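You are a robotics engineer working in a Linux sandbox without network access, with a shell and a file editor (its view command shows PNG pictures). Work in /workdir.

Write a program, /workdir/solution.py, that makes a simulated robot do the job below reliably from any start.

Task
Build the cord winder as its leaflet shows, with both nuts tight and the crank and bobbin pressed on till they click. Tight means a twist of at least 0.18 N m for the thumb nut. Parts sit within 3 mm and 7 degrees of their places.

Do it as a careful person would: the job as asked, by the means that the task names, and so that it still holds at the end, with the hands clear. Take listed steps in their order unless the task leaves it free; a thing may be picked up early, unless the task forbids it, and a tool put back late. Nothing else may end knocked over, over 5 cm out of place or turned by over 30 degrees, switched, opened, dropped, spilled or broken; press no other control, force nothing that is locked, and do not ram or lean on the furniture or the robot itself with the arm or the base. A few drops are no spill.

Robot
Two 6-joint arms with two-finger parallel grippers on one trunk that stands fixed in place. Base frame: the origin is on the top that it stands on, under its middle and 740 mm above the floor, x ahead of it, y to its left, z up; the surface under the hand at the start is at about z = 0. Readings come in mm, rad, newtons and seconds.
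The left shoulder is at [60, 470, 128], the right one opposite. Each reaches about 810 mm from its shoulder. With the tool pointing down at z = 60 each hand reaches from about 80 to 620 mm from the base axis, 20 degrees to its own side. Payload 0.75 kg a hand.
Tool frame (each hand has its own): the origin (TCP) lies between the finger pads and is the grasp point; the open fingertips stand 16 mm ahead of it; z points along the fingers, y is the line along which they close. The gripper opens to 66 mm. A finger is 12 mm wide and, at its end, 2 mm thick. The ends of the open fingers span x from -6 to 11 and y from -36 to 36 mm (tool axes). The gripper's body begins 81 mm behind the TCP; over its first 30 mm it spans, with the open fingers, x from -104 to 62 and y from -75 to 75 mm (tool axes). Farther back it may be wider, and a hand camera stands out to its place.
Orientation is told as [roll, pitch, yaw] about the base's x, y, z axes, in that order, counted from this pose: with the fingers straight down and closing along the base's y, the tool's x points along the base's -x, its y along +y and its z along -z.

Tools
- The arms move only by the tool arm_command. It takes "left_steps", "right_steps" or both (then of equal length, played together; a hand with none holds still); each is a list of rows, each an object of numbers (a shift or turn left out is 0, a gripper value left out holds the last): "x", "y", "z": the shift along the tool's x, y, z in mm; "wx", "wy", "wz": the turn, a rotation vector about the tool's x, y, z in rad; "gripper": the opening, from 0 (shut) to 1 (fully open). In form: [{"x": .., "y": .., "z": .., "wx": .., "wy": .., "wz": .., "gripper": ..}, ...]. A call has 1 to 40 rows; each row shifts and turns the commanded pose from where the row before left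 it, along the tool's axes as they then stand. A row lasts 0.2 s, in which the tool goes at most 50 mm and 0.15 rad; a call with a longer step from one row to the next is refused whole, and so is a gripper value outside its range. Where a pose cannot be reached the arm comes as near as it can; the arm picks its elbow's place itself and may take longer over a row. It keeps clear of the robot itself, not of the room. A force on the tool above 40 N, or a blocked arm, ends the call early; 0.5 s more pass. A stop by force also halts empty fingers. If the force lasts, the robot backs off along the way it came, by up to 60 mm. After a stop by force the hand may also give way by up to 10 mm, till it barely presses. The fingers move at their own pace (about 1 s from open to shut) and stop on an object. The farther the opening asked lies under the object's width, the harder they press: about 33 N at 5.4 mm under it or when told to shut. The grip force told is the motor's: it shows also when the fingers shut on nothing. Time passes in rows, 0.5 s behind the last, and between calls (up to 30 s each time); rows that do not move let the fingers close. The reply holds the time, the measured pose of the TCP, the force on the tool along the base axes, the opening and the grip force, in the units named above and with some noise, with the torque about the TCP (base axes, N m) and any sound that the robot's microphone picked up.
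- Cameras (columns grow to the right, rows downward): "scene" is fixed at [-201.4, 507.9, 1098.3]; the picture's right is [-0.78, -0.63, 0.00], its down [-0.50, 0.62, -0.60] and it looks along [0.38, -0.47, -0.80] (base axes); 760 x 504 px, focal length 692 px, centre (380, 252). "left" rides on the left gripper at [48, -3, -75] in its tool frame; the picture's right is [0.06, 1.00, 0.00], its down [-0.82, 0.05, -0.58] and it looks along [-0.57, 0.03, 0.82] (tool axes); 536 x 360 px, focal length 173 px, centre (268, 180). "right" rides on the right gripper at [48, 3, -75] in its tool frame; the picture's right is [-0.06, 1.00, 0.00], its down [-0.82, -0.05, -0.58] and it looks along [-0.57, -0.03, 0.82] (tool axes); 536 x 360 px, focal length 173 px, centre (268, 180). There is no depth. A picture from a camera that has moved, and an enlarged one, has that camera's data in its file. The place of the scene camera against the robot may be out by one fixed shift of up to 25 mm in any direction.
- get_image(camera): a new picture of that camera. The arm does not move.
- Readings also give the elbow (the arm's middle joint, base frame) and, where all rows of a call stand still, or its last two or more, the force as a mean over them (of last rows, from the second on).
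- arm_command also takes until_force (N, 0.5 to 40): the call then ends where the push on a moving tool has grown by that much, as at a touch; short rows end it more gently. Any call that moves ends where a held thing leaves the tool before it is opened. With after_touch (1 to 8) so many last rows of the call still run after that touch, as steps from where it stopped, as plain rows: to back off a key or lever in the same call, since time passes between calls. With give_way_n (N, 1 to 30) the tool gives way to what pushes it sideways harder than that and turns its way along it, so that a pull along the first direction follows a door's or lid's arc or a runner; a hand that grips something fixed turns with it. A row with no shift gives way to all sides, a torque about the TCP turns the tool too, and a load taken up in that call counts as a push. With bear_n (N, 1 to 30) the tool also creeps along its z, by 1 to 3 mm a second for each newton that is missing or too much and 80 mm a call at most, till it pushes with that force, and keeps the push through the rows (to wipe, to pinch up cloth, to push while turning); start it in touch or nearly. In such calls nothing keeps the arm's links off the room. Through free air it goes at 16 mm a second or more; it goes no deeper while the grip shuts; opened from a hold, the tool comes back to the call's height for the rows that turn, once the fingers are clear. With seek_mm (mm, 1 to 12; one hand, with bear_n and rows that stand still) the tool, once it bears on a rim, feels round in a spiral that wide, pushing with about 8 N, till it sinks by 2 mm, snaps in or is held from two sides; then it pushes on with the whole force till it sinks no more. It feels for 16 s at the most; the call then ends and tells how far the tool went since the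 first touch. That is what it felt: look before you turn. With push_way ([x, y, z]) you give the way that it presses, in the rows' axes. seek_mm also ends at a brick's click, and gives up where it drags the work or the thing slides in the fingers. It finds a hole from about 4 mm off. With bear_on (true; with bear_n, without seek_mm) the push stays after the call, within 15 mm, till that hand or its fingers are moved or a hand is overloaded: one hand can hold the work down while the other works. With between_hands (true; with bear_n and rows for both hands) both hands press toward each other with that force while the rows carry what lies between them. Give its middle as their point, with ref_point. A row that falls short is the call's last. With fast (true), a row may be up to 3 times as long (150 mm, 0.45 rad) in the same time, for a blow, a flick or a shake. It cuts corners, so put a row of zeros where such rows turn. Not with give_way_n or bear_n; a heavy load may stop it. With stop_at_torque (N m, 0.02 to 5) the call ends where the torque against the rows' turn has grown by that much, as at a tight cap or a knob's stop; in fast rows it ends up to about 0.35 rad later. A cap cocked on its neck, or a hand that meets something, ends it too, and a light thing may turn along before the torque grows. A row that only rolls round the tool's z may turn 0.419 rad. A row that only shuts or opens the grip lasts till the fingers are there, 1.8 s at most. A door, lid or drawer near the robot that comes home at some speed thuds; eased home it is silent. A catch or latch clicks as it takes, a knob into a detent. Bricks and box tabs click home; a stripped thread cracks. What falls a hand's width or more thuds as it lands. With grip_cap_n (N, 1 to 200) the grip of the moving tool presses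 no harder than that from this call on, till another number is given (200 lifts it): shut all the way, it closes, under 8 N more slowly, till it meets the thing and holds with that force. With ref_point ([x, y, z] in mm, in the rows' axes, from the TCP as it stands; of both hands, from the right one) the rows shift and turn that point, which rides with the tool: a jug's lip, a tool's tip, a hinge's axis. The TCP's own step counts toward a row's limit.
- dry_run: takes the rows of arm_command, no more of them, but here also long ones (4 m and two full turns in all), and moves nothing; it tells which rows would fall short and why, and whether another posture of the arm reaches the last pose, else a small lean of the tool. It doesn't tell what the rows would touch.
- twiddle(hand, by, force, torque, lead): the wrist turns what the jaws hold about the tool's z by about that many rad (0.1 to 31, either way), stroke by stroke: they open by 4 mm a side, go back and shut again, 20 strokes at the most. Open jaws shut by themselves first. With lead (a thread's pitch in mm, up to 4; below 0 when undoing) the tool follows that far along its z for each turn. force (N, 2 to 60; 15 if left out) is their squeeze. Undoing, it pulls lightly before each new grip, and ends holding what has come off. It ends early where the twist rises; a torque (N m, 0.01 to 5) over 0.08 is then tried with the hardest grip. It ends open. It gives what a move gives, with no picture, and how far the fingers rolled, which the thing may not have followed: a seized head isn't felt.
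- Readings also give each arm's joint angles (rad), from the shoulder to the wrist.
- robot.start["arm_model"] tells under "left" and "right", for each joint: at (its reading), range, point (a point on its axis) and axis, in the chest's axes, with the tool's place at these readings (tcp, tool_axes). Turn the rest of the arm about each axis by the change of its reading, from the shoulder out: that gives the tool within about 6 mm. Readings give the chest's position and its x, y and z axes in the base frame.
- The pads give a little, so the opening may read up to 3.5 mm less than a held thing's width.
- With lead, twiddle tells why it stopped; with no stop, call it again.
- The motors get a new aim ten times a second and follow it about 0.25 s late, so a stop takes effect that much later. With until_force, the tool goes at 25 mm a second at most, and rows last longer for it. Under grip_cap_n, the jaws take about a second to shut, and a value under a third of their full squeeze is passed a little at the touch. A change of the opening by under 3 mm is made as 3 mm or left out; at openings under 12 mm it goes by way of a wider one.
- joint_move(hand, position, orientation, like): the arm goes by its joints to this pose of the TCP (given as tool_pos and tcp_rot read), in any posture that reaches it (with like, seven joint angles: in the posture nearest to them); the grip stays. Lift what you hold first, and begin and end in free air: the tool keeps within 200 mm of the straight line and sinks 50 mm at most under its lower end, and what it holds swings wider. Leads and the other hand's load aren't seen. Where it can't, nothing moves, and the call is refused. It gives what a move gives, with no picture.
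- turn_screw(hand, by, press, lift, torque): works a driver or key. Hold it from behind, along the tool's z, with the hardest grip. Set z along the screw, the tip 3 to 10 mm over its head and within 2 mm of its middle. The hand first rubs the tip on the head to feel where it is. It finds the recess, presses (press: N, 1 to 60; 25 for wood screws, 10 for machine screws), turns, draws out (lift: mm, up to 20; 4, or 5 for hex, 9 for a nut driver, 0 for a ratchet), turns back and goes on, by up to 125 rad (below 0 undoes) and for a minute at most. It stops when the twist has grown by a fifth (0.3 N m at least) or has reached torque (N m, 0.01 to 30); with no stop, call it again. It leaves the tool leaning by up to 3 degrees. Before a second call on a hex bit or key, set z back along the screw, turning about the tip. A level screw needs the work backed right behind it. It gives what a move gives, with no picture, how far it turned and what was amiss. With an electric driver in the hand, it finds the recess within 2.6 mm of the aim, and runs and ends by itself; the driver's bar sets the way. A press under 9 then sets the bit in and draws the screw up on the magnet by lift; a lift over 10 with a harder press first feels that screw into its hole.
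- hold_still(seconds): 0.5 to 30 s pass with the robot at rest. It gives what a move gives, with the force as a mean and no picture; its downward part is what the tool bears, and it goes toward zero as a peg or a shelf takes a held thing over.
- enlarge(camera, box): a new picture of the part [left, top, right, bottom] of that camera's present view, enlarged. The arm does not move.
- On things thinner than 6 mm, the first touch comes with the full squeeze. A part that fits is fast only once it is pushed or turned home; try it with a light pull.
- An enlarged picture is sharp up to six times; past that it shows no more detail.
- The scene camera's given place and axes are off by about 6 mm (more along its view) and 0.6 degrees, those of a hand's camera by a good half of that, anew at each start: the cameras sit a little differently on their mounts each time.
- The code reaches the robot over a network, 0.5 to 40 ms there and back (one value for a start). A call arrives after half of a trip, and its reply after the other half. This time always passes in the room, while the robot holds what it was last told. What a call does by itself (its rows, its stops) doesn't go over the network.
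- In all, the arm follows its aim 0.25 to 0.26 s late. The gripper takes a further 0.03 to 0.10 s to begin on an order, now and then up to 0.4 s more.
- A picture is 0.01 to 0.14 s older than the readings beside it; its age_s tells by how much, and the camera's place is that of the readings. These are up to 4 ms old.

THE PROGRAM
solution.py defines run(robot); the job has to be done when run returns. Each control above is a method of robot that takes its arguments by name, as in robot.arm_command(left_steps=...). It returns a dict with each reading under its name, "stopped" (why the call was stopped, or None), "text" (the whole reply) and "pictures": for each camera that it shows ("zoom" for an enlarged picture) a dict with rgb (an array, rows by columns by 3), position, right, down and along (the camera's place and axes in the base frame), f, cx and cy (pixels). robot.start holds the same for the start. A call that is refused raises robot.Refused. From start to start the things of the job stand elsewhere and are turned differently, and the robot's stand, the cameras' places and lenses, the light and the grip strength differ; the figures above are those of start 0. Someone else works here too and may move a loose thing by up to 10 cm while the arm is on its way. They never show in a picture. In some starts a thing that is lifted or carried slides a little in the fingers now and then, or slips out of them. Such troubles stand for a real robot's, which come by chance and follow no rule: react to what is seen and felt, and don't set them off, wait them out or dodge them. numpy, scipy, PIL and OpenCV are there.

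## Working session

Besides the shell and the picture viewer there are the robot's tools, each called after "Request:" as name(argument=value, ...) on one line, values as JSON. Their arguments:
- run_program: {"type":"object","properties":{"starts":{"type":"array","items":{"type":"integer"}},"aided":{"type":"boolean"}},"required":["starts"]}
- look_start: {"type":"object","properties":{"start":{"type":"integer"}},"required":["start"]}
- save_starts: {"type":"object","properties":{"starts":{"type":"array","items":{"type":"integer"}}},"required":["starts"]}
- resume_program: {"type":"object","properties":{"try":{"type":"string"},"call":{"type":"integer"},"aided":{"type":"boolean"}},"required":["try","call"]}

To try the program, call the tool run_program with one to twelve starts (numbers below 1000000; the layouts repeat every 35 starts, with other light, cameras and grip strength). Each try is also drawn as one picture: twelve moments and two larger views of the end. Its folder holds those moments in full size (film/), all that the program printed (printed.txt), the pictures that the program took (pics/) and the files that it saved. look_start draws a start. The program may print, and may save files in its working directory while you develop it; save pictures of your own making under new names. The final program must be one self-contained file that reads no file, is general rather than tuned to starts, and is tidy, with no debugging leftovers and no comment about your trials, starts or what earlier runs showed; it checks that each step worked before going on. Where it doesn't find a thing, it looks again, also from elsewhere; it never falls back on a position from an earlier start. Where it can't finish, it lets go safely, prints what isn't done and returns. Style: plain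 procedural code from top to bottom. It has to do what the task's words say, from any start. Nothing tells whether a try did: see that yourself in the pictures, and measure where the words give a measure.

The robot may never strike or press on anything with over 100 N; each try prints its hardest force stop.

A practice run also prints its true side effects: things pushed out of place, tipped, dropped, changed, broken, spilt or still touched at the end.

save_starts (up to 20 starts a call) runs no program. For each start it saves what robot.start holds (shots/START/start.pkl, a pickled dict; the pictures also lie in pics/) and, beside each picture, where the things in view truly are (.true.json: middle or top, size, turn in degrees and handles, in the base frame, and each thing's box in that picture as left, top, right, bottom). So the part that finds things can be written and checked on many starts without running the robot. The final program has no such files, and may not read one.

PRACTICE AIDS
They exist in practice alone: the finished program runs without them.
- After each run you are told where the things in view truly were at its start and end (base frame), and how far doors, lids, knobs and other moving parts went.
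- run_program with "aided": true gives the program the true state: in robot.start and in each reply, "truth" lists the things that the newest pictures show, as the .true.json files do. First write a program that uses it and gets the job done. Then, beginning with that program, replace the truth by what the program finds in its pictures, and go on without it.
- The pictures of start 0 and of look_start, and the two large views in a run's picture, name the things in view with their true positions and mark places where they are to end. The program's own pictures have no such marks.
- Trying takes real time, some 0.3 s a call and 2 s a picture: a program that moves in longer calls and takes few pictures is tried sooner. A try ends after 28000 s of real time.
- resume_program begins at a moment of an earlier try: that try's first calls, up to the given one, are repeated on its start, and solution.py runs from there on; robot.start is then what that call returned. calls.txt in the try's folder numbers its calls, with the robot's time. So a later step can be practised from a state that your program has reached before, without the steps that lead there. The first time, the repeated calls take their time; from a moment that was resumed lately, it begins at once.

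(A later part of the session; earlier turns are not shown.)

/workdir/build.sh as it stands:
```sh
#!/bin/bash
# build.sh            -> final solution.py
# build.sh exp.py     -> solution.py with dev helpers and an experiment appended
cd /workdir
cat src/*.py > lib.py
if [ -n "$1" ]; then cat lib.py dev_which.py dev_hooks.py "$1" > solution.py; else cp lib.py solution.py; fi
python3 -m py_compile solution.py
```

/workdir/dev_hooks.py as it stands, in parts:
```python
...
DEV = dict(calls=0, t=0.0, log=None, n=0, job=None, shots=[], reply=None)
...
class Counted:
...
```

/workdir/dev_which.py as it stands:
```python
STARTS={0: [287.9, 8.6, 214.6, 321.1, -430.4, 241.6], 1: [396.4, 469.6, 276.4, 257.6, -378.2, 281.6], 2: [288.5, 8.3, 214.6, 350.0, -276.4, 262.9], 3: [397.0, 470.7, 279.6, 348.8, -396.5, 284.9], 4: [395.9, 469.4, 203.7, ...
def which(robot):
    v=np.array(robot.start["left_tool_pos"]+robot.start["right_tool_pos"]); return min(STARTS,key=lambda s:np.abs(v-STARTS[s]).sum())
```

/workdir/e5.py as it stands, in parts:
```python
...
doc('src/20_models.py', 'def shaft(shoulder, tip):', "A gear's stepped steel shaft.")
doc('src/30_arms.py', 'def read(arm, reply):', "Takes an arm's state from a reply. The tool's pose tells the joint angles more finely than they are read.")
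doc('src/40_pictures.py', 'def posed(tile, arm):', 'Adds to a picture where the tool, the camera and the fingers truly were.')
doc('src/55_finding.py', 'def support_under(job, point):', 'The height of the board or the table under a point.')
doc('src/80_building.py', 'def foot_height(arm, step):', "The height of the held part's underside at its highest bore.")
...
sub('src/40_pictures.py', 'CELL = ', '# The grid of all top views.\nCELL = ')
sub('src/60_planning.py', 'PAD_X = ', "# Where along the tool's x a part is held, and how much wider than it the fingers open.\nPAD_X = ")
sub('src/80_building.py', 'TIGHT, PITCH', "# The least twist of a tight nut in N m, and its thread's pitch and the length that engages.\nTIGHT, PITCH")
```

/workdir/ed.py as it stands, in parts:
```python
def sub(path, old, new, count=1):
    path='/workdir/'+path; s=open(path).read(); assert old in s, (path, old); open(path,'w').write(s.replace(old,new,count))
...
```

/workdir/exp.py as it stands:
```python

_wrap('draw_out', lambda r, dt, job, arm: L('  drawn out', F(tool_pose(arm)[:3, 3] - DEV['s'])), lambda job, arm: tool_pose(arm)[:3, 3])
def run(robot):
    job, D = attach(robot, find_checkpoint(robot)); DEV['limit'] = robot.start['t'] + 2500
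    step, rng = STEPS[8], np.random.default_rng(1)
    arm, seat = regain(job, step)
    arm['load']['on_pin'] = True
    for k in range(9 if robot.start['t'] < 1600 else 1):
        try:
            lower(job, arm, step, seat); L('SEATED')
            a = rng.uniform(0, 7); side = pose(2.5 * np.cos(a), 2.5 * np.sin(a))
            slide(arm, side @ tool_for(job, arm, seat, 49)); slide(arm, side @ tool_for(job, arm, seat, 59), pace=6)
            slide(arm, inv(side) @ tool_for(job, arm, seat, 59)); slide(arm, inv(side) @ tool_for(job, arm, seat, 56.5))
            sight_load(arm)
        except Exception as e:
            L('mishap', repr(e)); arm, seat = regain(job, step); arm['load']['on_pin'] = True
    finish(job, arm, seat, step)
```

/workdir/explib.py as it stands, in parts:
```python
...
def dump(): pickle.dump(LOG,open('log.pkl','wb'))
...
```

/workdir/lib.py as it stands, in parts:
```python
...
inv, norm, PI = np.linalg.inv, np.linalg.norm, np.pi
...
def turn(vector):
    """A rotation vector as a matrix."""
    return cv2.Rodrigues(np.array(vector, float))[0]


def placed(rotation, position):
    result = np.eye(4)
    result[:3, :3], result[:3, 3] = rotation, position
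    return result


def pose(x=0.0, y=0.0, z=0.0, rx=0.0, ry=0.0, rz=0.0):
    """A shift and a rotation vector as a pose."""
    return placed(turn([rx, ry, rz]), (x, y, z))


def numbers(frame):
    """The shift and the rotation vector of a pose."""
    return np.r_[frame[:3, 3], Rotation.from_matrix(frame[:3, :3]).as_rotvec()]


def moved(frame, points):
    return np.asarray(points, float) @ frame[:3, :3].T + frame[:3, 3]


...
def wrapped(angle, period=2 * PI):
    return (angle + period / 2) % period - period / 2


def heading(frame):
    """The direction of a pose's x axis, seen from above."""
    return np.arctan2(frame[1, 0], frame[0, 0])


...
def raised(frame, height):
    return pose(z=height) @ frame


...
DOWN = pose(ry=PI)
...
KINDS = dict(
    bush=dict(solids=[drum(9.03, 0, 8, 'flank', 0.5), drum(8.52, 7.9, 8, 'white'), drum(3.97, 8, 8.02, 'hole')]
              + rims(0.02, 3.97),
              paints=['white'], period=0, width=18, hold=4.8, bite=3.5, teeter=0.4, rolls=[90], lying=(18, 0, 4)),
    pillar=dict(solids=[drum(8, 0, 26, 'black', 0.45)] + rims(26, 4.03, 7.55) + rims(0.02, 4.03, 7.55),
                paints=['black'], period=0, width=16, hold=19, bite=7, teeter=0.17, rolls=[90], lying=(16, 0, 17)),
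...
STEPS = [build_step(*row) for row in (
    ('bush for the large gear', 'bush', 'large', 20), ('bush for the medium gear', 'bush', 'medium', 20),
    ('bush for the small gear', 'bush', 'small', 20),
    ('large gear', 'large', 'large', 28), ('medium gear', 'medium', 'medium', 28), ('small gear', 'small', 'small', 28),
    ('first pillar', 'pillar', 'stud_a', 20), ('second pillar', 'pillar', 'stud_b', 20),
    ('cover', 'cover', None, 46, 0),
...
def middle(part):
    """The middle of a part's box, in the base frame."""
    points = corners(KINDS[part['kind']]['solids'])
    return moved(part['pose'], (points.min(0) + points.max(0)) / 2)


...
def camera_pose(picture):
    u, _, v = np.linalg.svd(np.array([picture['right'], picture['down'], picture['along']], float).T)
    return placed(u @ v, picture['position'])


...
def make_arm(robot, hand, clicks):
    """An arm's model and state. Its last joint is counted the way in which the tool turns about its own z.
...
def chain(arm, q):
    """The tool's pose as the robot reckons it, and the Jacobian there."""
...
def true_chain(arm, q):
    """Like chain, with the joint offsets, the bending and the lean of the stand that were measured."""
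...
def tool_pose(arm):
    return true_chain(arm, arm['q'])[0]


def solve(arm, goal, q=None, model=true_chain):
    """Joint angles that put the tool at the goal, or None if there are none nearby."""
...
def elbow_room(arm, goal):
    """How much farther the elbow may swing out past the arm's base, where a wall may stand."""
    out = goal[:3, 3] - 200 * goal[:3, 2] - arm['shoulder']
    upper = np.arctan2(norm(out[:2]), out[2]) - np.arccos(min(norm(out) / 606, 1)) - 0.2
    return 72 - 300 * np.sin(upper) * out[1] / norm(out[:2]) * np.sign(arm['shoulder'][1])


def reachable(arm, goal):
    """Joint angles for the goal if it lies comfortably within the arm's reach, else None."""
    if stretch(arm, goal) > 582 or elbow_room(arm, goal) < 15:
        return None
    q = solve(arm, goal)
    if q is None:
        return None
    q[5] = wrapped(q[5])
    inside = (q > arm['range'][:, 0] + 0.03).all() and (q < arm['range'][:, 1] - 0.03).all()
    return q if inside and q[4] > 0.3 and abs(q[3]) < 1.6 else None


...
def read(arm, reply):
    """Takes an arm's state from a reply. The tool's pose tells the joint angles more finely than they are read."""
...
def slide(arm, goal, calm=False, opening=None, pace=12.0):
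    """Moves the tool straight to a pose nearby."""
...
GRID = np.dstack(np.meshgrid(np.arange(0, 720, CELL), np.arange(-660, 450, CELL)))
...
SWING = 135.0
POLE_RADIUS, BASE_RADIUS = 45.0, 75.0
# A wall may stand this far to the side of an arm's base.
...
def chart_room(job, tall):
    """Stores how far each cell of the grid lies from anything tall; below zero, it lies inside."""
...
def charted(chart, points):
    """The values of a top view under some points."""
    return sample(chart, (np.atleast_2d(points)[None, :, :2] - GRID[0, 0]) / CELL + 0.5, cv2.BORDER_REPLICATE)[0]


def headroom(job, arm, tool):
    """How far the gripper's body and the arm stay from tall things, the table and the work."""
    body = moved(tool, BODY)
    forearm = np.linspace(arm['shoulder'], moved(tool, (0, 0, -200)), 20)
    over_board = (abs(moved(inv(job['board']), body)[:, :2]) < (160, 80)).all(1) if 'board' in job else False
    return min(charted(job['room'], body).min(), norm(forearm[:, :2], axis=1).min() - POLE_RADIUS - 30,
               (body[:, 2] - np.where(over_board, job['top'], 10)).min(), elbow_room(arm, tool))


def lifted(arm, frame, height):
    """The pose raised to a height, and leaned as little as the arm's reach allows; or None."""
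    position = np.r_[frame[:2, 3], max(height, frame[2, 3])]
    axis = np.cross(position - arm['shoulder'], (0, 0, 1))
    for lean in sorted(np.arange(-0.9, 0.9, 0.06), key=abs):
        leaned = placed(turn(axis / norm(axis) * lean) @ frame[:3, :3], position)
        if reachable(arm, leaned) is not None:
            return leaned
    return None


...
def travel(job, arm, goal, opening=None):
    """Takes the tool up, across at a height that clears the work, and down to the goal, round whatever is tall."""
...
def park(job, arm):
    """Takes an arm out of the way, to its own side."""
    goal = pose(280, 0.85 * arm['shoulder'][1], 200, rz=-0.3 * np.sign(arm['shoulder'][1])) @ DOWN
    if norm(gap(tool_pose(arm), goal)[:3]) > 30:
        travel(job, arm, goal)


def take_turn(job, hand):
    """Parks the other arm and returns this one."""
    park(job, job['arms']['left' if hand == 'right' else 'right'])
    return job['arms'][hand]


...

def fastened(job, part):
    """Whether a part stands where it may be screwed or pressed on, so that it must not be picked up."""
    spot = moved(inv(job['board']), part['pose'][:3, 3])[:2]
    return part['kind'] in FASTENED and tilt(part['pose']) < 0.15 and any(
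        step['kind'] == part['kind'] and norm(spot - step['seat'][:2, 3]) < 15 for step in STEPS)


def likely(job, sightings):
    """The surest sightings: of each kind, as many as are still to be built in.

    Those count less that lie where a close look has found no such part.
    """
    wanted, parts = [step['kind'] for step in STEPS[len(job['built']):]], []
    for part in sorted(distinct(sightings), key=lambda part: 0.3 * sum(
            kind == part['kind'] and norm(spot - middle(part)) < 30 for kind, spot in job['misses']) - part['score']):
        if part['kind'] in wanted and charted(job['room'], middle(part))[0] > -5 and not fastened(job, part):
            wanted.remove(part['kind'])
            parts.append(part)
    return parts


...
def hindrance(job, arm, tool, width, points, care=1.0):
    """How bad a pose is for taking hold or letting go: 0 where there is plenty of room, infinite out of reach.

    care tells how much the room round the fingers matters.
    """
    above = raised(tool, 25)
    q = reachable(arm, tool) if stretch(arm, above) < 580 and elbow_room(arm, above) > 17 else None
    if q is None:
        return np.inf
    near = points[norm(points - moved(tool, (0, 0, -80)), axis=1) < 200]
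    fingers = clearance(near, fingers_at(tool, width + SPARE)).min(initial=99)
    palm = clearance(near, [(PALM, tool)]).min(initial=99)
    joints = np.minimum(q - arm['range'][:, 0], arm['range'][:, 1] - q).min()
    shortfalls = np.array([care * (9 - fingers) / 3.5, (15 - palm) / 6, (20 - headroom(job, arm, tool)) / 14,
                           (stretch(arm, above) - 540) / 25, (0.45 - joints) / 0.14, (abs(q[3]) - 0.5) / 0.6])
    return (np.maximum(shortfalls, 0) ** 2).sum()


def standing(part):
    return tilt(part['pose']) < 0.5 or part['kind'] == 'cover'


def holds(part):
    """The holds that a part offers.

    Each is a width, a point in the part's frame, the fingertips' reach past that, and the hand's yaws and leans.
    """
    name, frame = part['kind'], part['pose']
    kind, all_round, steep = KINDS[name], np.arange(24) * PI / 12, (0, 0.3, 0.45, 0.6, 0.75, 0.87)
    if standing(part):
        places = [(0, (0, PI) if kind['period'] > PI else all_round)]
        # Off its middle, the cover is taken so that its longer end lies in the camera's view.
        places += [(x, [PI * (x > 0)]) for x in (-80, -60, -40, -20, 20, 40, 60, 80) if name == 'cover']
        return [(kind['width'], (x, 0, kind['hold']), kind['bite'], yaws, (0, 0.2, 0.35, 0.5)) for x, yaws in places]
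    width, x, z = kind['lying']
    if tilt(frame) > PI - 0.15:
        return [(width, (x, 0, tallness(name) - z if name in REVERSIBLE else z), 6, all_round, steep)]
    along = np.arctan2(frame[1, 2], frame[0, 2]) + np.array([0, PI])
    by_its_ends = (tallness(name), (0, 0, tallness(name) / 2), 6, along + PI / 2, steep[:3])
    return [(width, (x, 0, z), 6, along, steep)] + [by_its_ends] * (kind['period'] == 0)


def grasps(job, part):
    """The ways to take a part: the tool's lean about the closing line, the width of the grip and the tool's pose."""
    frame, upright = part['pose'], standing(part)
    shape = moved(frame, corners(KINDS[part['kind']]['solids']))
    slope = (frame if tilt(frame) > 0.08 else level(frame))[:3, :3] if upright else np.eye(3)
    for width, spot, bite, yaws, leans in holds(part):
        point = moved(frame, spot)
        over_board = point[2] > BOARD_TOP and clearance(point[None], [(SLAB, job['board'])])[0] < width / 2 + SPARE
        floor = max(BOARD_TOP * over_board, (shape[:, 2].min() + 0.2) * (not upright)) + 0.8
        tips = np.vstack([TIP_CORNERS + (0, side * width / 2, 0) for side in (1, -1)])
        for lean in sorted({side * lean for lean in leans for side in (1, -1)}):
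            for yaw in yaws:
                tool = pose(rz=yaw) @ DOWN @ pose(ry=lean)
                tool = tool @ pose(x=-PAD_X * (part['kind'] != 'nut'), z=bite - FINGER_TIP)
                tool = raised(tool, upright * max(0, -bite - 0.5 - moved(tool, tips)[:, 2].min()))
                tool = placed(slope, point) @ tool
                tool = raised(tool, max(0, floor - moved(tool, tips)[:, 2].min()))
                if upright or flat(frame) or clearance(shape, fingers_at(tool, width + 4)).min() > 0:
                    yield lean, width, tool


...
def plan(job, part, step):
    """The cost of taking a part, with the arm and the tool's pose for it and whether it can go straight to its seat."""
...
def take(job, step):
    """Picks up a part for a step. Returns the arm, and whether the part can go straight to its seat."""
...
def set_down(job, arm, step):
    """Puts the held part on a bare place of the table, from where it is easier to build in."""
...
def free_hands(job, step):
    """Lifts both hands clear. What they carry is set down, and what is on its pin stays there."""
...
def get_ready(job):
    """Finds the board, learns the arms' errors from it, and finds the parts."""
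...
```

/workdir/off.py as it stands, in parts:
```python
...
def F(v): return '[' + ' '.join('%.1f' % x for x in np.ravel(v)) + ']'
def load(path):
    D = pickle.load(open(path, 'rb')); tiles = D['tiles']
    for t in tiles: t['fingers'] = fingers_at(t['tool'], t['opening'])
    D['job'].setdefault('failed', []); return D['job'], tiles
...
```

View /workdir/pics/a.jpg

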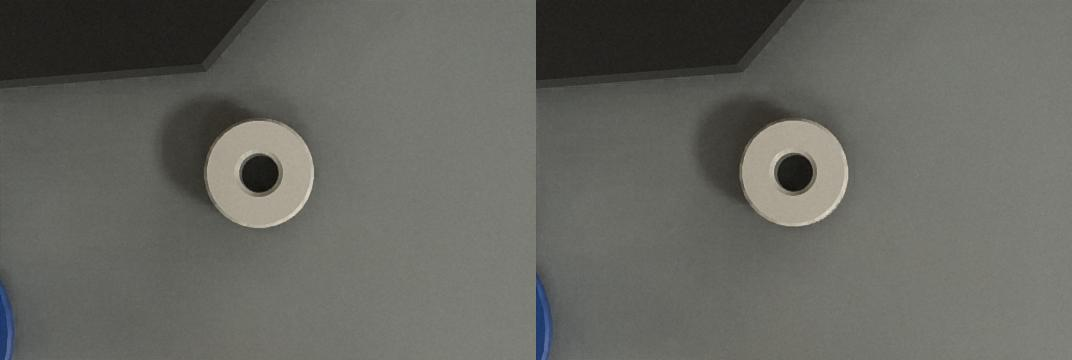

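```bash
cd /workdir && python3 - <<'E'
import glob,json,numpy as np
fs=sorted(glob.glob('runs/051_start32/pics/*.json'),key=lambda f:int(f.split('/')[-1].split('_')[0]))
for f in fs:
    n=int(f.split('/')[-1].split('_')[0])
    if 344<=n<=368 or 614<=n<=636:
        d=json.load(open(f)); print(n,d['position'],d['along'],d['f'])
E
sed -n '325,346p' runs/051_start32/calls.txt | tr '\n' '|'; echo; sed -n '363,395p' runs/051_start32/calls.txt | tr '\n' '|'
cat > t62.py <<'E'
from off import *
import sys
class R: pass
def setup(n, board):
    r=R(); r.start=pickle.load(open('shots/%s/start.pkl'%n,'rb'))
    job=dict(arms={h:make_arm(r,h,[]) for h in ('left','right')},top=66.0,built=[],surveys=0,failed=[],misses=[],clutter=np.zeros((0,2)),board=pose(board[0],board[1],rz=np.radians(board[2])))
    chart_room(job,np.zeros(GRID.shape[:2],bool)); return job
if __name__=='__main__':
    job=setup(32,(289,-47,-86))
    job['loose']=[dict(kind='bush',pose=pose(10,-350),score=1.5),dict(kind='bobbin',pose=pose(73,-327),score=1.5),dict(kind='nut',pose=pose(112,-239),score=1.5)]
    for part,step in (job['loose'][0],STEPS[2]),(job['loose'][1],STEPS[11]):
        cost,(arm,tool,direct)=plan(job,part,step)
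        print(cost,arm['hand'],F(tool[:3,3]),'x',tool[:3,0],'z',tool[:3,2],direct,reachable(arm,tool),headroom(job,arm,tool))
        up=lifted(arm,tool,92); print(reachable(arm,up))
    m=R(); s=pickle.load(open('shots/32/start.pkl','rb')); print(s['arm_model']['right']); print(s['text'][:1500])
E
python3 t62.py
```

```text
344 [281.4, -1.2, 170.2] [0.0776, -0.5702, -0.8179] 1039.4
347 [3.8, -338.6, 183.6] [0.0779, -0.01, -0.9969] 1039.4
351 [4.2, -338.7, 184.0] [0.0744, -0.0098, -0.9972] 1040.2
365 [314.2, -121.3, 284.5] [0.2803, 0.5722, -0.7707] 346.7
366 [314.2, -121.3, 284.5] [0.2803, 0.5722, -0.7707] 346.7
367 [314.2, -121.3, 284.5] [0.2803, 0.5722, -0.7707] 346.7
368 [314.2, -121.3, 284.5] [0.2803, 0.5722, -0.7707] 346.7
616 [0.1, -337.2, 185.5] [0.0765, -0.0175, -0.9969] 1040.2
620 [0.4, -338.6, 184.5] [0.076, -0.0133, -0.997] 1039.4
633 [316.1, -118.9, 283.8] [0.2753, 0.573, -0.7719] 346.7
634 [316.1, -118.9, 283.8] [0.2753, 0.573, -0.7719] 346.7
635 [316.1, -118.9, 283.8] [0.2753, 0.573, -0.7719] 346.7
636 [316.1, -118.9, 283.8] [0.2753, 0.573, -0.7719] 346.7
325 466.8 s arm_command|326 468.5 s arm_command|327 474.2 s arm_command|328 475.2 s hold_still|329 475.2 s enlarge|330 475.2 s enlarge|331 475.3 s enlarge|332 475.3 s enlarge|333 481.2 s arm_command|334 482.2 s hold_still|335 482.2 s enlarge|336 482.3 s enlarge|337 482.3 s enlarge|338 482.3 s enlarge|339 483.4 s hold_still|340 483.4 s enlarge|341 489.4 s arm_command|342 490.4 s hold_still|343 490.5 s enlarge|344 490.5 s enlarge|345 490.5 s enlarge|346 490.5 s enlarge|
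363 504.4 s enlarge|364 504.5 s enlarge|365 507.9 s arm_command|366 508.9 s hold_still|367 508.9 s enlarge|368 508.9 s enlarge|369 509.0 s enlarge|370 509.0 s enlarge|371 515.2 s arm_command|372 521.5 s arm_command|373 522.5 s hold_still|374 522.5 s enlarge|375 522.5 s enlarge|376 522.6 s enlarge|377 522.6 s enlarge|378 526.2 s arm_command|379 527.2 s hold_still|380 527.3 s enlarge|381 527.3 s enlarge|382 527.3 s enlarge|383 527.3 s enlarge|384 530.7 s arm_command|385 531.7 s hold_still|386 531.8 s enlarge|387 531.8 s enlarge|388 531.8 s enlarge|389 531.8 s enlarge|390 568.0 s arm_command|391 576.5 s arm_command|392 577.5 s hold_still|393 577.5 s enlarge|394 578.6 s hold_still|395 578.6 s enlarge|Traceback (most recent call last):
  File "/workdir/t62.py", line 12, in <module>
    cost,(arm,tool,direct)=plan(job,part,step)
                           ~~~~^^^^^^^^^^^^^^^
  File "/workdir/lib.py", line 1572, in plan
    points, upright = obstacles(job, part), standing(part)
                      ~~~~~~~~~^^^^^^^^^^^
  File "/workdir/lib.py", line 1401, in obstacles
    litter = job['clutter'][charted(job['room'], job['clutter']) > 0]
                            ~~~~~~~^^^^^^^^^^^^^^^^^^^^^^^^^^^^^
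  File "/workdir/lib.py", line 871, in charted
    return sample(chart, (np.atleast_2d(points)[None, :, :2] - GRID[0, 0]) / CELL + 0.5, cv2.BORDER_REPLICATE)[0]
           ~~~~~~^^^^^^^^^^^^^^^^^^^^^^^^^^^^^^^^^^^^^^^^^^^^^^^^^^^^^^^^^^^^^^^^^^^^^^^^^^^^^^^^^^^^^^^^^^^^^
  File "/workdir/lib.py", line 613, in sample
    return cv2.remap(image, (spots - 0.5).astype(np.float32), None, cv2.INTER_LINEAR, borderMode=border)
           ~~~~~~~~~^^^^^^^^^^^^^^^^^^^^^^^^^^^^^^^^^^^^^^^^^^^^^^^^^^^^^^^^^^^^^^^^^^^^^^^^^^^^^^^^^^^^
cv2.error: OpenCV(4.12.0) /io/opencv/modules/imgproc/src/imgwarp.cpp:1703: error: (-215:Assertion failed) !_map1.empty() in function 'remap'
```

```bash
cd /workdir && cat > e61.py <<'E'

def run(robot):
    clicks = []
    job = dict(arms={hand: make_arm(robot, hand, clicks) for hand in ('left', 'right')}, top=66.0, built=[], surveys=0, misses=[], failed=[], upturned=False)
    chart_room(job, np.zeros(GRID.shape[:2], bool))
    arm = take_turn(job, 'right')
    az = 0.6
    out = np.array([np.cos(az), np.sin(az), 0]); base = arm['shoulder'] * (1, 1, 0)
    travel(job, arm, pose(*(base + 300 * out + (0, 0, 200)), rz=az) @ DOWN)
    res = []
    keys = ('x', 'y', 'z', 'wx', 'wy', 'wz')
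    for lean in (0, 0.2, 0.35, 0.5, 0.65, 0.8, -0.2, -0.35, -0.5, -0.65, -0.8):
        for yaw in np.radians([0, 30, 60, 90, 120, 150, 170]):
            rot = pose(rz=az + yaw) @ DOWN @ pose(ry=lean)
            if lean and rot[:3, 2] @ out > 0.05: continue
            for z in (14, 50, 92):
                told, rows = arm['told'], []
                mid = pose(*(base + 300 * out + (0, 0, 200)), rz=az + yaw) @ DOWN
                rs = list(range(260, 79, -10))
                for g in [mid] + [pose(*(base + r * out + (0, 0, z))) @ rot for r in rs]:
                    rows.append(dict(zip(keys, numbers(inv(told) @ g).round(4).tolist()))); told = g
                r = robot.dry_run(right_steps=rows)
                res.append((lean, yaw, z, r['text']))
    pickle.dump(res, open('dry.pkl', 'wb'))
    print(res[0][3][:1500]); print(res[40][3][:1500])
E
./build.sh e61.py
```

```text
(no output)
```

Request:
run_program(starts=[32])

```text
start 32: the program ran to its end; ended at 10 s after 143 calls; force stops 0; side effects: none; picture: runs/053_start32/film.png
truly, at the start (base frame, mm): winder base middle [289.0, -47.0, 33.0], turned -86.0 degrees; white bush middle [10.0, -350.0, 4.0], turned 24.0 degrees; white bush middle [287.0, -247.0, 4.0], turned 7.0 degrees; white bush middle [389.0, -331.0, 4.0], turned 27.0 degrees; large gear middle [97.0, 159.0, 27.0], turned -118.0 degrees; medium gear middle [142.0, -155.0, 9.0], turned 79.0 degrees; small gear middle [332.0, 236.0, 28.0], turned -175.0 degrees; black pillar middle [363.0, -292.0, 13.0], turned -28.0 degrees; black pillar middle [280.0, -377.0, 13.0], turned 105.0 degrees; gear cover middle [429.0, -140.0, 15.0], turned -104.0 degrees; cord spool middle [196.0, -301.0, 25.0], turned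 122.0 degrees; cord guide middle [408.0, 212.0, 28.0], turned -13.0 degrees; thumb nut middle [112.0, -239.0, 7.0], turned -23.0 degrees; thumb nut middle [337.0, -455.0, 7.0], turned -45.0 degrees; crank middle [145.0, -7.0, 10.0], turned 68.0 degrees; empty bobbin middle [73.0, -327.0, 15.0], turned 30.0 degrees
truly, at the end (base frame, mm): winder base middle [289.0, -47.0, 33.0], turned -86.0 degrees; white bush middle [10.0, -350.0, 4.0], turned 24.0 degrees; white bush middle [287.0, -247.0, 4.0], turned 7.0 degrees; white bush middle [389.0, -331.0, 4.0], turned 27.0 degrees; large gear middle [97.0, 159.0, 27.0], turned -118.0 degrees; medium gear middle [142.0, -155.0, 9.0], turned 79.0 degrees; small gear middle [332.0, 236.0, 28.0], turned -175.0 degrees; black pillar middle [363.0, -292.0, 13.0], turned -28.0 degrees; black pillar middle [280.0, -377.0, 13.0], turned 105.0 degrees; gear cover middle [429.0, -140.0, 15.0], turned -104.0 degrees; cord spool middle [196.0, -301.0, 25.0], turned 122.0 degrees; cord guide middle [408.0, 212.0, 28.0], turned -13.0 degrees; thumb nut middle [112.0, -239.0, 7.0], turned -23.0 degrees; thumb nut middle [337.0, -455.0, 7.0], turned -45.0 degrees; crank middle [145.0, -7.0, 10.0], turned 68.0 degrees; empty bobbin middle [73.0, -327.0, 15.0], turned 30.0 degrees
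right hand would fall short: row 15, 16, 17, 18, 19, 20 (row 15: the arm would meet the robot's body; short by 4.0 mm and 0.0 rad; no clear posture reaches the last pose from here)
right hand would fall short: row 12, 13, 14, 15, 16, 17, 18, 19, 20 (row 12: the arm would meet the robot's body; short by 6.0 mm and 0.0 rad; no clear posture reaches the last pose from here)
```

```bash
cd /workdir && python3 - <<'E'
import pickle,re,numpy as np,collections
res=pickle.load(open('runs/053_start32/dry.pkl','rb'))
T=collections.OrderedDict(); why=collections.Counter()
for lean,yaw,z,t in res:
    m=re.search(r'\(row (\d+): ([^;]*); short by ([\d.]+) mm',t)
    if m: r=260-10*(int(m.group(1))-2)+float(m.group(3)); why[m.group(2)]+=1; c='' if 'body' in m.group(2) else '*'
    else: r=0;c=''
    T.setdefault((lean,round(np.degrees(yaw))),[]).append('%4.0f%s'%(r,c))
for k,v in T.items(): print(k,*v)
print(why)
E
```

```text
(0, 0)  134  125  120
(0, 30)  161  151  141
(0, 60)  184  175  155
(0, 90)  178  173  157
(0, 120)  182  176  151
(0, 150)  160  152  134
(0, 170)  165  137  120
(0.2, 0)  123  123  124
(0.2, 30)  149  143  143
(0.2, 60)  177  170  156
(0.2, 90)  189  173  157
(0.35, 0)  118  125  125
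(0.35, 30)  140  145  144
(0.35, 60)  172  166  156
(0.35, 90)  185  173  157
(0.5, 0)  115  127  126
(0.5, 30)  136  147  147
(0.5, 60)  165  162  157
(0.5, 90)  186  173  156
(0.65, 0)  112  129  127
(0.65, 30)  134  148  145
(0.65, 60)  159  159  156
(0.65, 90)  184  173  156
(0.8, 0)  110  130  125
(0.8, 30)  130  148  144
(0.8, 60)  156  158  156
(0.8, 90)  179  172  156
(-0.2, 90)  186  174  157
(-0.2, 120)  176  170  152
(-0.2, 150)  147  144  136
(-0.2, 170)  131  129  124
(-0.35, 90)  185  174  157
(-0.35, 120)  169  166  152
(-0.35, 150)  138  138  137
(-0.35, 170)  124  126  126
(-0.5, 90)  187  174  157
(-0.5, 120)  164  161  154
(-0.5, 150)  135  140  140
(-0.5, 170)  121  128  126
(-0.65, 90)  186  174  157
(-0.65, 120)  158  158  155
(-0.65, 150)  131  142  142
(-0.65, 170)  141*  131  131
(-0.8, 90)  181  172  159
(-0.8, 120)  155  156  156
(-0.8, 150)  128  144  144
(-0.8, 170)  181*  151*  141
Counter({"the arm would meet the robot's body": 138, 'joint 6 at its end (1 is at the shoulder)': 3})
```

```bash
cd /workdir && python3 - <<'E'
import glob,json,numpy as np
fs=sorted(glob.glob('runs/051_start33/pics/*.json'),key=lambda f:int(f.split('/')[-1].split('_')[0]))
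last=None
for f in fs:
    d=json.load(open(f)); p=np.array(d['position']); n=int(f.split('/')[-1].split('_')[0])
    if (last is None or np.linalg.norm(p-last)>8) and 420<n<680:
        print(n,p.round(),d['along'],d['f'])
    last=p
print(open('shots/32/pics/000_scene.true.json').read()[:300])
E
python3 - <<'E'
import json
for n in 32,67,102:
    d=json.load(open('/workdir/shots/%d/pics/000_scene.true.json'%n))
    d=d if isinstance(d,list) else list(d.values())[0]
    print(n,[(t.get('name'),[round(x) for x in t.get('middle',t.get('top'))[:2]]) for t in d if 'bush' in t.get('name') or 'bobbin' in t.get('name')])
E
```

```text
425 [ 93. -51. 194.] [0.5501, 0.0688, -0.8323] 553.3
429 [241. -87. 188.] [0.0422, 0.6016, -0.7977] 346.7
440 [ 239. -138.  148.] [0.0477, 0.6072, -0.793] 554.1
450 [ 240. -137.  136.] [0.0502, 0.5991, -0.799] 554.7
458 [ 248. -138.  184.] [-0.0463, 0.6073, -0.7931] 917.8
461 [ 36. -54. 197.] [0.1499, -0.33, -0.932] 1040.2
465 [ 32. -56. 125.] [0.1735, -0.3168, -0.9325] 1039.4
476 [ 32. -54. 210.] [0.1667, -0.3213, -0.9322] 1040.2
479 [254.  58. 203.] [0.0318, -0.3629, -0.9313] 346.7
490 [242.  86. 186.] [0.033, -0.3519, -0.9355] 1040.2
503 [244.  88. 170.] [0.0268, -0.3644, -0.9309] 1040.2
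514 [243.  88. 198.] [0.0307, -0.3524, -0.9353] 1039.4
518 [  30. -370.  201.] [0.1575, 0.0905, -0.9834] 1040.2
542 [290. -92. 274.] [0.2143, 0.585, -0.7821] 346.7
548 [238. -88. 186.] [0.0853, -0.5377, -0.8388] 346.7
558 [ 378. -510.  277.] [-0.26, 0.5147, -0.817] 346.7
564 [ 377. -391.  274.] [-0.2727, 0.5267, -0.8051] 346.7
570 [ 375. -268.  272.] [-0.2863, 0.5327, -0.7963] 346.7
576 [ 376. -150.  271.] [-0.2995, 0.5294, -0.7937] 346.7
582 [371. -60. 269.] [-0.2291, 0.6461, -0.728] 346.7
589 [378. 342. 270.] [-0.3163, -0.5036, -0.804] 346.7
595 [380. 222. 272.] [-0.3228, -0.5067, -0.7994] 346.7
602 [382. 101. 271.] [-0.3253, -0.5019, -0.8015] 346.7
610 [  51. -167.  184.] [0.5487, 0.0845, -0.8317] 1039.4
614 [  53. -168.  111.] [0.5555, 0.085, -0.8271] 1040.2
622 [  50. -170.  200.] [0.5515, 0.0989, -0.8283] 1031.3
625 [ 250. -136.  197.] [0.0879, -0.5332, -0.8414] 346.7
636 [238. -87. 175.] [0.0813, -0.5271, -0.8459] 1031.6
642 [239. -86. 162.] [0.0768, -0.5343, -0.8419] 1031.6
653 [238. -86. 188.] [0.0757, -0.5277, -0.846] 1040.2
656 [359. -99. 180.] [0.0905, 0.6014, -0.7939] 659.0
662 [358. -95. 105.] [0.0961, 0.6058, -0.7898] 645.7
671 [356. -94. 183.] [0.0923, 0.608, -0.7886] 643.9
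676 [240. -82. 180.] [0.0432, 0.608, -0.7927] 346.7
{"time_s": 0.0, "things": [{"name": "winder base", "centre": [289.0, -47.0, 33.0], "size": [280.0, 124.0, 66.0], "yaw": -86.0, "tilt": 0, "foot_top_z": [0.0, 66.0], "box": [262, 194, 410, 344]}, {"name": "white bush", "centre": [10.0, -350.0, 4.0], "size": [18.0, 18.0, 8.0], "yaw": 24.0, "tilt": 0, Traceback (most recent call last):
  File "<stdin>", line 5, in <module>
TypeError: 'float' object is not iterable
```

View /workdir/runs/051_start33/film.png

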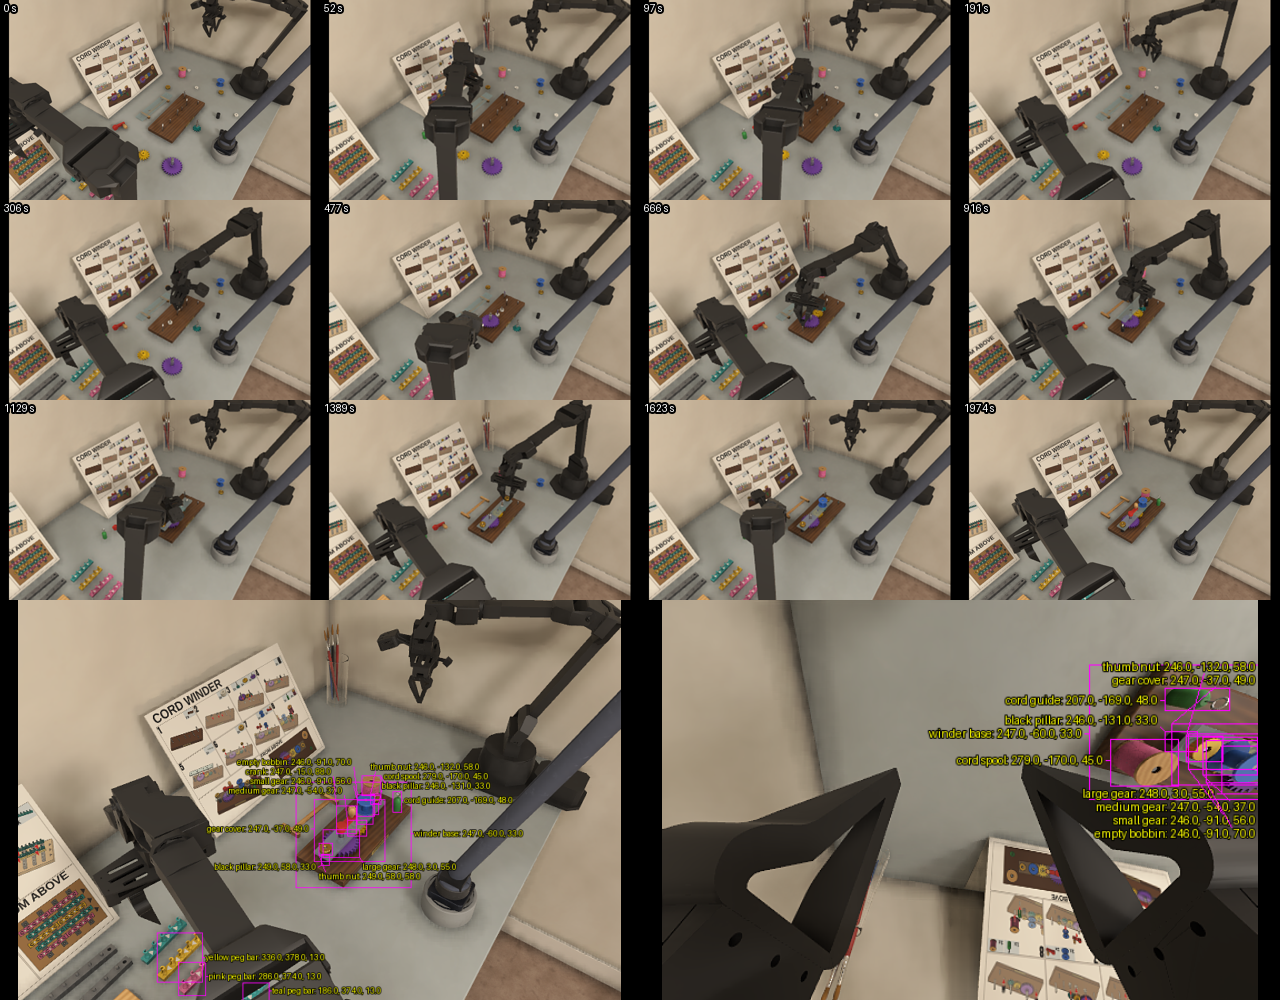

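```bash
cd /workdir && sed -i 's/clutter=np.zeros((0,2))/clutter=np.zeros((1,2))/' t62.py && cat > t63.py <<'E'
from t62 import *
import lib, json, re
for n in 32,67,102:
    d=json.load(open('/workdir/shots/%d/pics/000_scene.true.json'%n))['things']
    print(n,[t['centre'][:2] for t in d if 'bush' in t['name'] or 'bobbin' in t['name']])
# replay
for n,pic in (33,'runs/051_start33/pics/518_zoom.json'),(32,'runs/051_start32/pics/616_zoom.json'):
    job=setup(n,(248,-60,-90)); arm=job['arms']['right']
    tool=camera_pose(json.load(open(pic)))@inv(arm['mount']); q=solve(arm,tool); q[5]=wrapped(q[5]); arm['q']=q
    out=tool[:3,3]-arm['shoulder']; out[2]=0
    print(n,'tool',F(tool[:3,3]),'r',norm(out),'across',tool[:3,1]@out/norm(out),'q',q,'headroom',headroom(job,arm,tool),'elbow',elbow_room(arm,tool))
    def fol(arm,path,*a):
        T=[true_chain(arm,q)[0] for q in path]
        print(np.array([[*t[:3,3],norm((t[:3,3]-arm['shoulder'])[:2]),elbow_room(arm,t),headroom(job,arm,t),q[0],q[1]] for t,q in zip(T,path)])[:16:2].round(1))
    lib.follow=fol
    travel(job,arm,lifted(arm,pose(310,-500,rz=PI/2)@DOWN,200))
# fit
res=pickle.load(open('runs/053_start32/dry.pkl','rb')); D=[]
for lean,yaw,z,t in res:
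    m=re.search(r'\(row (\d+): ([^;]*); short by ([\d.]+) mm',t)
    if m and 'body' in m.group(2): D.append(pose(260-10*(int(m.group(1))-2)+float(m.group(3)),0,z,rz=yaw)@DOWN@pose(ry=lean))
def room(p,T):
    P=moved(T,[(0,0,p[0]),(p[1],p[2],p[3]),(p[1],-p[2],p[3]),(p[4],p[5],p[6]),(p[4],-p[5],p[6])])
    return (norm(P[:,:2],axis=1)-np.interp(P[:,2],(0,40,100,150,220),p[7:12])).min()
best=None; rng=np.random.default_rng(0)
for k in range(12):
    p0=np.array([0,10,60,-50,-20,60,-70,110,125,125,100,95])+rng.normal(0,12,12)
    r=least_squares(lambda p:np.r_[[room(p,T) for T in D],(p-p0)*0.02],p0,max_nfev=40)
    if best is None or r.cost<best.cost: best=r
e=np.array([room(best.x,T) for T in D]); print(best.x.round(),e.std(),e.min(),e.max())
E
time python3 t63.py
```

```text
32 [[10.0, -350.0], [287.0, -247.0], [389.0, -331.0], [73.0, -327.0]]
67 [[10.0, -350.0], [287.0, -247.0], [389.0, -331.0], [73.0, -327.0]]
102 [[10.0, -350.0], [287.0, -247.0], [389.0, -331.0], [73.0, -327.0]]
33 tool [47.2 -363.5 114.4] r 107.41490510934163 across -0.9578652233799234 q [ 2.48 -0.39  2.56 -0.39  1.63 -0.36] headroom -31.715988 elbow -2.55502177500685
[[  47.2 -363.5  114.4  107.4   -2.6  -31.7    2.5   -0.4]
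 [  47.2 -363.5  114.4  107.4    5.8  -19.6    2.4   -0.3]
 [  47.2 -363.5  114.4  107.4   16.3   -6.8    2.3   -0.2]
 [  39.3 -327.3  114.4  144.3   26.3   20.9    2.3   -0.2]
 [  28.9 -279.1  114.4  193.5   43.3   43.3    2.2   -0.1]
 [  21.  -243.   114.4  230.4   58.1   58.1    2.2   -0. ]
 [  59.2 -259.   120.8  211.1   31.4   31.4    2.    -0.1]
 [ 106.  -280.3  129.4  195.3   -3.2   -3.2    1.8   -0.2]]
32 tool [7.1 -343.0 97.0] r 137.6073871405896 across 0.46392397952668213 q [ 1.77 -0.18  2.37  0.13  1.56  0.26] headroom 12.922112435485303 elbow 12.922112435485303
[[   7.1 -343.    97.   137.6   12.9   12.9    1.8   -0.2]
 [   7.1 -343.   104.   137.6   21.6   21.6    1.8   -0.2]
 [   6.7 -306.6  104.   171.9   49.6   49.6    1.8   -0.1]
 [   6.1 -258.1  104.   218.6   86.1   49.4    1.7    0.1]
 [  19.8 -249.8  105.7  223.9   86.9   41.6    1.7    0.1]
 [  72.1 -264.8  112.6  205.6   59.2   58.8    1.5   -0. ]
 [ 119.4 -279.8  119.4  199.3   42.3   42.3    1.3   -0.1]
 [ 161.9 -294.8  126.3  202.7   36.    36.     1.1   -0.1]]
[-19.   2.  31.  -1.  -1.  49. -30. 100. 136. 126.  66. 109.] 4.454205194700474 -8.848401588508537 27.869194905933654
real	0m8.935s
user	0m9.019s
sys	0m0.080s
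```

```bash
cd /workdir && cp -r src src_v5 && python3 - <<'E'
from ed import *
sub('src/30_arms.py','''def reachable(arm, goal):
''','''def outward(arm, frame):
    """The level step from an arm's base to a pose."""
    return (frame[:3, 3] - arm['shoulder']) * (1, 1, 0)


def base_room(arm, goal):
    """How much nearer the hand may come to the arm's base: nearest with its narrow side, and pointing at its foot."""
    out = outward(arm, goal)
    _, across, away = out @ goal[:3, :3] / norm(out)
    return norm(out) - 127 - 52 * abs(across) - np.clip((50 - goal[2, 3]) / 35, 0, 1) * (8 + 35 * away)


def reachable(arm, goal):
''')
sub('src/45_travel.py','POLE_RADIUS, BASE_RADIUS = 45.0, 75.0','POLE_RADIUS, BASE_RADIUS, FOOT_RADIUS = 45.0, 75.0, 120.0')
sub('src/45_travel.py','''    """How far the gripper's body and the arm stay from tall things, the table and the work."""
''','''    """How far the gripper's body and the arm stay from tall things, the table and the work. The elbow counts most."""
''')
sub('src/45_travel.py','''               (body[:, 2] - np.where(over_board, job['top'], 10)).min(), elbow_room(arm, tool))
''','''               (body[:, 2] - np.where(over_board, job['top'], 10)).min(), base_room(arm, tool),
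               3 * (elbow_room(arm, tool) - 10))
''')
sub('src/45_travel.py','''    """The pose raised to a height, and leaned as little as the arm's reach allows; or None."""
    position = np.r_[frame[:2, 3], max(height, frame[2, 3])]
    axis = np.cross(position - arm['shoulder'], (0, 0, 1))
    for lean in sorted(np.arange(-0.9, 0.9, 0.06), key=abs):
        leaned = placed(turn(axis / norm(axis) * lean) @ frame[:3, :3], position)
''','''    """The pose raised to a height clear of the arm's base, and leaned as little as the reach allows; or None."""
    frame, out = raised(frame, max(height - frame[2, 3], 0)), outward(arm, frame) / norm(outward(arm, frame))
    position = frame[:3, 3] + out * max(22 - base_room(arm, frame), 0)
    for lean in sorted(np.arange(-0.9, 0.9, 0.06), key=abs):
        leaned = placed(turn(np.cross(out, (0, 0, lean))) @ frame[:3, :3], position)
''')
sub('src/55_finding.py','''        if part['kind'] in wanted and charted(job['room'], middle(part))[0] > -5 and not fastened(job, part):
''','''        on_table = charted(job['room'], middle(part))[0] > -5 and norm(off_base(job, part)) > FOOT_RADIUS
        if part['kind'] in wanted and on_table and not fastened(job, part):
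''')
sub('src/55_finding.py','''def fastened(job, part):
''','''def off_base(job, part):
    """The level step to a part from the base of the nearer arm."""
    return min((outward(arm, part['pose']) for arm in job['arms'].values()), key=norm)


def fastened(job, part):
''')
sub('src/60_planning.py','''(0.45 - joints) / 0.14, (abs(q[3]) - 0.5) / 0.6])
''','''(0.45 - joints) / 0.14, (abs(q[3]) - 0.5) / 0.6,
                           (20 - base_room(arm, chain(arm, q)[0])) / 5])
''')
sub('src/60_planning.py','''def holds(part):
    """The holds that a part offers.
''','''def holds(job, part):
    """The holds that a part offers.
''')
sub('src/60_planning.py','''    name, frame = part['kind'], part['pose']
    kind, all_round, steep = KINDS[name], np.arange(24) * PI / 12, (0, 0.3, 0.45, 0.6, 0.75, 0.87)
    if standing(part):
        places = [(0, (0, PI) if kind['period'] > PI else all_round)]
''','''    name, frame, (x, y, _) = part['kind'], part['pose'], off_base(job, part)
    kind, all_round, steep = KINDS[name], np.arctan2(y, x) + np.arange(24) * PI / 12, (0, 0.3, 0.45, 0.6, 0.75, 0.87)
    if standing(part):
        places = [(0, (0, PI) if kind['period'] > PI else all_round - heading(frame))]
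''')
sub('src/60_planning.py','in holds(part):','in holds(job, part):')
E
./build.sh; awk 'length>120' lib.py; python3 t62.py 2>&1 | head -8 | cut -c1-250; python3 t63.py | sed -n '4,22p'
cat > e62.py <<'E'

def run(robot):
    robot = Counted(robot); clicks = []
    job = DEV['job'] = dict(arms={hand: make_arm(robot, hand, clicks) for hand in ('left', 'right')}, top=66.0, built=[], surveys=0, misses=[], failed=[], upturned=False)
    chart_room(job, np.zeros(GRID.shape[:2], bool))
    get_ready(job)
    allparts = list(job['loose'])
    for name, step in ('bush', STEPS[2]), ('bobbin', STEPS[11]):
        near = min([p for p in job['loose'] if p['kind'] == name], key=lambda p: norm(off_base(job, p)))
        for p in job['loose']:
            if p['kind'] == name and p is not near: p['score'] = -3
        try:
            arm, direct = take(job, step); print(name, 'taken', direct)
            set_down(job, arm, step)
        except RuntimeError as e:
            print(name, e); free_hands(job, step)
    arm = take_turn(job, 'right'); az = 0.3
    out = np.array([np.cos(az), np.sin(az), 0]); base = arm['shoulder'] * (1, 1, 0)
    travel(job, arm, pose(*(base + 200 * out + (0, 0, 100)), rz=az + 1.5) @ DOWN)
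    slide(arm, pose(*(base + 135 * out + (0, 0, 100)), rz=az + 1.5) @ DOWN)
    print([l for l in arm['reply']['text'].split('\n') if not l.startswith(('left_', 'right_', 'chest'))], arm['reply']['stopped'], norm(outward(arm, tool_pose(arm))))
    park(job, arm); print(F(tool_pose(arm)[:3, 3]))
E
./build.sh e62.py
```

```text
4.107263819184487 right [7.0 -342.9 17.2] x [ 0.34 -0.81  0.48] z [ 0.18 -0.44 -0.88] True [ 1.97 -0.03  2.51 -0.    1.16 -0.  ] 19.004848455911613
[ 1.97 -0.16  2.35 -0.    1.52 -0.  ]
9.0 right [73.5 -321.4 36.4] x [-0.08 -0.87  0.48] z [-0.04 -0.48 -0.88] False [ 1.48 -0.06  2.45 -0.    1.25 -0.  ] 25.573214505860065
[ 1.48 -0.16  2.35 -0.    1.52 -0.  ]
{'at': [0.64054, -0.14556, 0.0, 1.43536, -0.0007, 1.86436, 0.63757], 'range': [[-3.05433, 3.05433], [-1.81514, 1.22173], [0.0, 0.0], [0.03491, 3.10669], [-3.05433, 3.05433], [-1.8326, 2.19911], [-3.05433, 3.05433]], 'point': [[60.0, -470.0, -48.0], [
t: 0.0
left_tool_pos: [395.3, 469.4, 202.9]
left_tcp_rot: [0.002, 0.016, 0.0]
33 tool [47.2 -363.5 114.4] r 107.41490510934163 across -0.9578652233799234 q [ 2.48 -0.39  2.56 -0.39  1.63 -0.36] headroom -69.39408650641438 elbow -2.55502177500685
[[  47.2 -363.5  114.4  107.4   -2.6  -69.4    2.5   -0.4]
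 [  43.1 -329.4  114.4  141.7    5.3  -35.1    2.4   -0.3]
 [  37.6 -284.1  114.4  187.4   27.3   10.6    2.3   -0.2]
 [  32.4 -265.3  114.4  206.7   40.1   30.1    2.2   -0.1]
 [  21.  -243.   114.4  230.4   58.1   54.4    2.2   -0. ]
 [  62.2 -254.8  119.1  215.3   32.7   37.9    2.1   -0.1]
 [ 112.5 -270.6  125.5  206.3    2.3  -23.2    1.8   -0.2]
 [ 157.5 -286.4  131.8  208.   -15.9  -77.6    1.6   -0.3]]
32 tool [7.1 -343.0 97.0] r 137.6073871405896 across 0.46392397952668213 q [ 1.77 -0.18  2.37  0.13  1.56  0.26] headroom -13.516659794797878 elbow 12.922112435485303
[[   7.1 -343.    97.   137.6   12.9  -13.5    1.8   -0.2]
 [  -3.1 -318.4  102.2  164.2   34.3   13.1    1.8   -0.1]
 [  -4.5 -299.5  104.   182.3   50.2   32.7    1.8   -0.1]
 [   3.9 -256.7  104.   220.6   86.1   48.3    1.7    0.1]
 [  19.4 -251.3  106.4  222.5   84.1   43.2    1.7    0.1]
 [  70.1 -272.3  116.   198.    45.2   67.8    1.5   -0.1]
 [ 116.  -293.3  125.6  185.4   19.1   27.4    1.2   -0.2]
 [ 157.1 -314.3  135.2  183.5    8.5   -4.6    1.    -0.2]]
[-19.   2.  31.  -1.  -1.  49. -30. 100. 136. 126.  66. 109.] 4.454205194700474 -8.848401588508537 27.869194905933654
```

Request:
run_program(starts=[32])

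```text
start 32: the program ran to its end; ended at 298 s after 201 calls; force stops 0; side effects: none; picture: runs/054_start32/film.png
truly, at the start (base frame, mm): winder base middle [289.0, -47.0, 33.0], turned -86.0 degrees; white bush middle [10.0, -350.0, 4.0], turned 24.0 degrees; white bush middle [287.0, -247.0, 4.0], turned 7.0 degrees; white bush middle [389.0, -331.0, 4.0], turned 27.0 degrees; large gear middle [97.0, 159.0, 27.0], turned -118.0 degrees; medium gear middle [142.0, -155.0, 9.0], turned 79.0 degrees; small gear middle [332.0, 236.0, 28.0], turned -175.0 degrees; black pillar middle [363.0, -292.0, 13.0], turned -28.0 degrees; black pillar middle [280.0, -377.0, 13.0], turned 105.0 degrees; gear cover middle [429.0, -140.0, 15.0], turned -104.0 degrees; cord spool middle [196.0, -301.0, 25.0], turned 122.0 degrees; cord guide middle [408.0, 212.0, 28.0], turned -13.0 degrees; thumb nut middle [112.0, -239.0, 7.0], turned -23.0 degrees; thumb nut middle [337.0, -455.0, 7.0], turned -45.0 degrees; crank middle [145.0, -7.0, 10.0], turned 68.0 degrees; empty bobbin middle [73.0, -327.0, 15.0], turned 30.0 degrees
truly, at the end (base frame, mm): winder base middle [289.0, -47.0, 33.0], turned -86.0 degrees; white bush middle [180.0, -66.0, 4.0], turned 153.0 degrees; white bush middle [287.0, -247.0, 4.0], turned 7.0 degrees; white bush middle [389.0, -331.0, 4.0], turned 27.0 degrees; large gear middle [97.0, 159.0, 27.0], turned -118.0 degrees; medium gear middle [142.0, -155.0, 9.0], turned 79.0 degrees; small gear middle [332.0, 236.0, 28.0], turned -175.0 degrees; black pillar middle [363.0, -292.0, 13.0], turned -28.0 degrees; black pillar middle [280.0, -377.0, 13.0], turned 105.0 degrees; gear cover middle [429.0, -140.0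, 15.0], turned -104.0 degrees; cord spool middle [196.0, -301.0, 25.0], turned 122.0 degrees; cord guide middle [408.0, 212.0, 28.0], turned -13.0 degrees; thumb nut middle [112.0, -239.0, 7.0], turned -23.0 degrees; thumb nut middle [337.0, -455.0, 7.0], turned -45.0 degrees; crank middle [145.0, -7.0, 10.0], turned 68.0 degrees; empty bobbin middle [411.0, -448.0, 15.0], turned -54.0 degrees
bush taken True
bobbin taken False
['t: 292.4', "right hand out of reach, approached as far as the arm can: row 6 (row 6: the arm would meet the robot's body; short by 9.0 mm and 0.0 rad)", "right joints allow a turn about the tool's z of: [4.363, -1.571]"] None 149.22952548189144
[277.6 -400.3 197.2]
```

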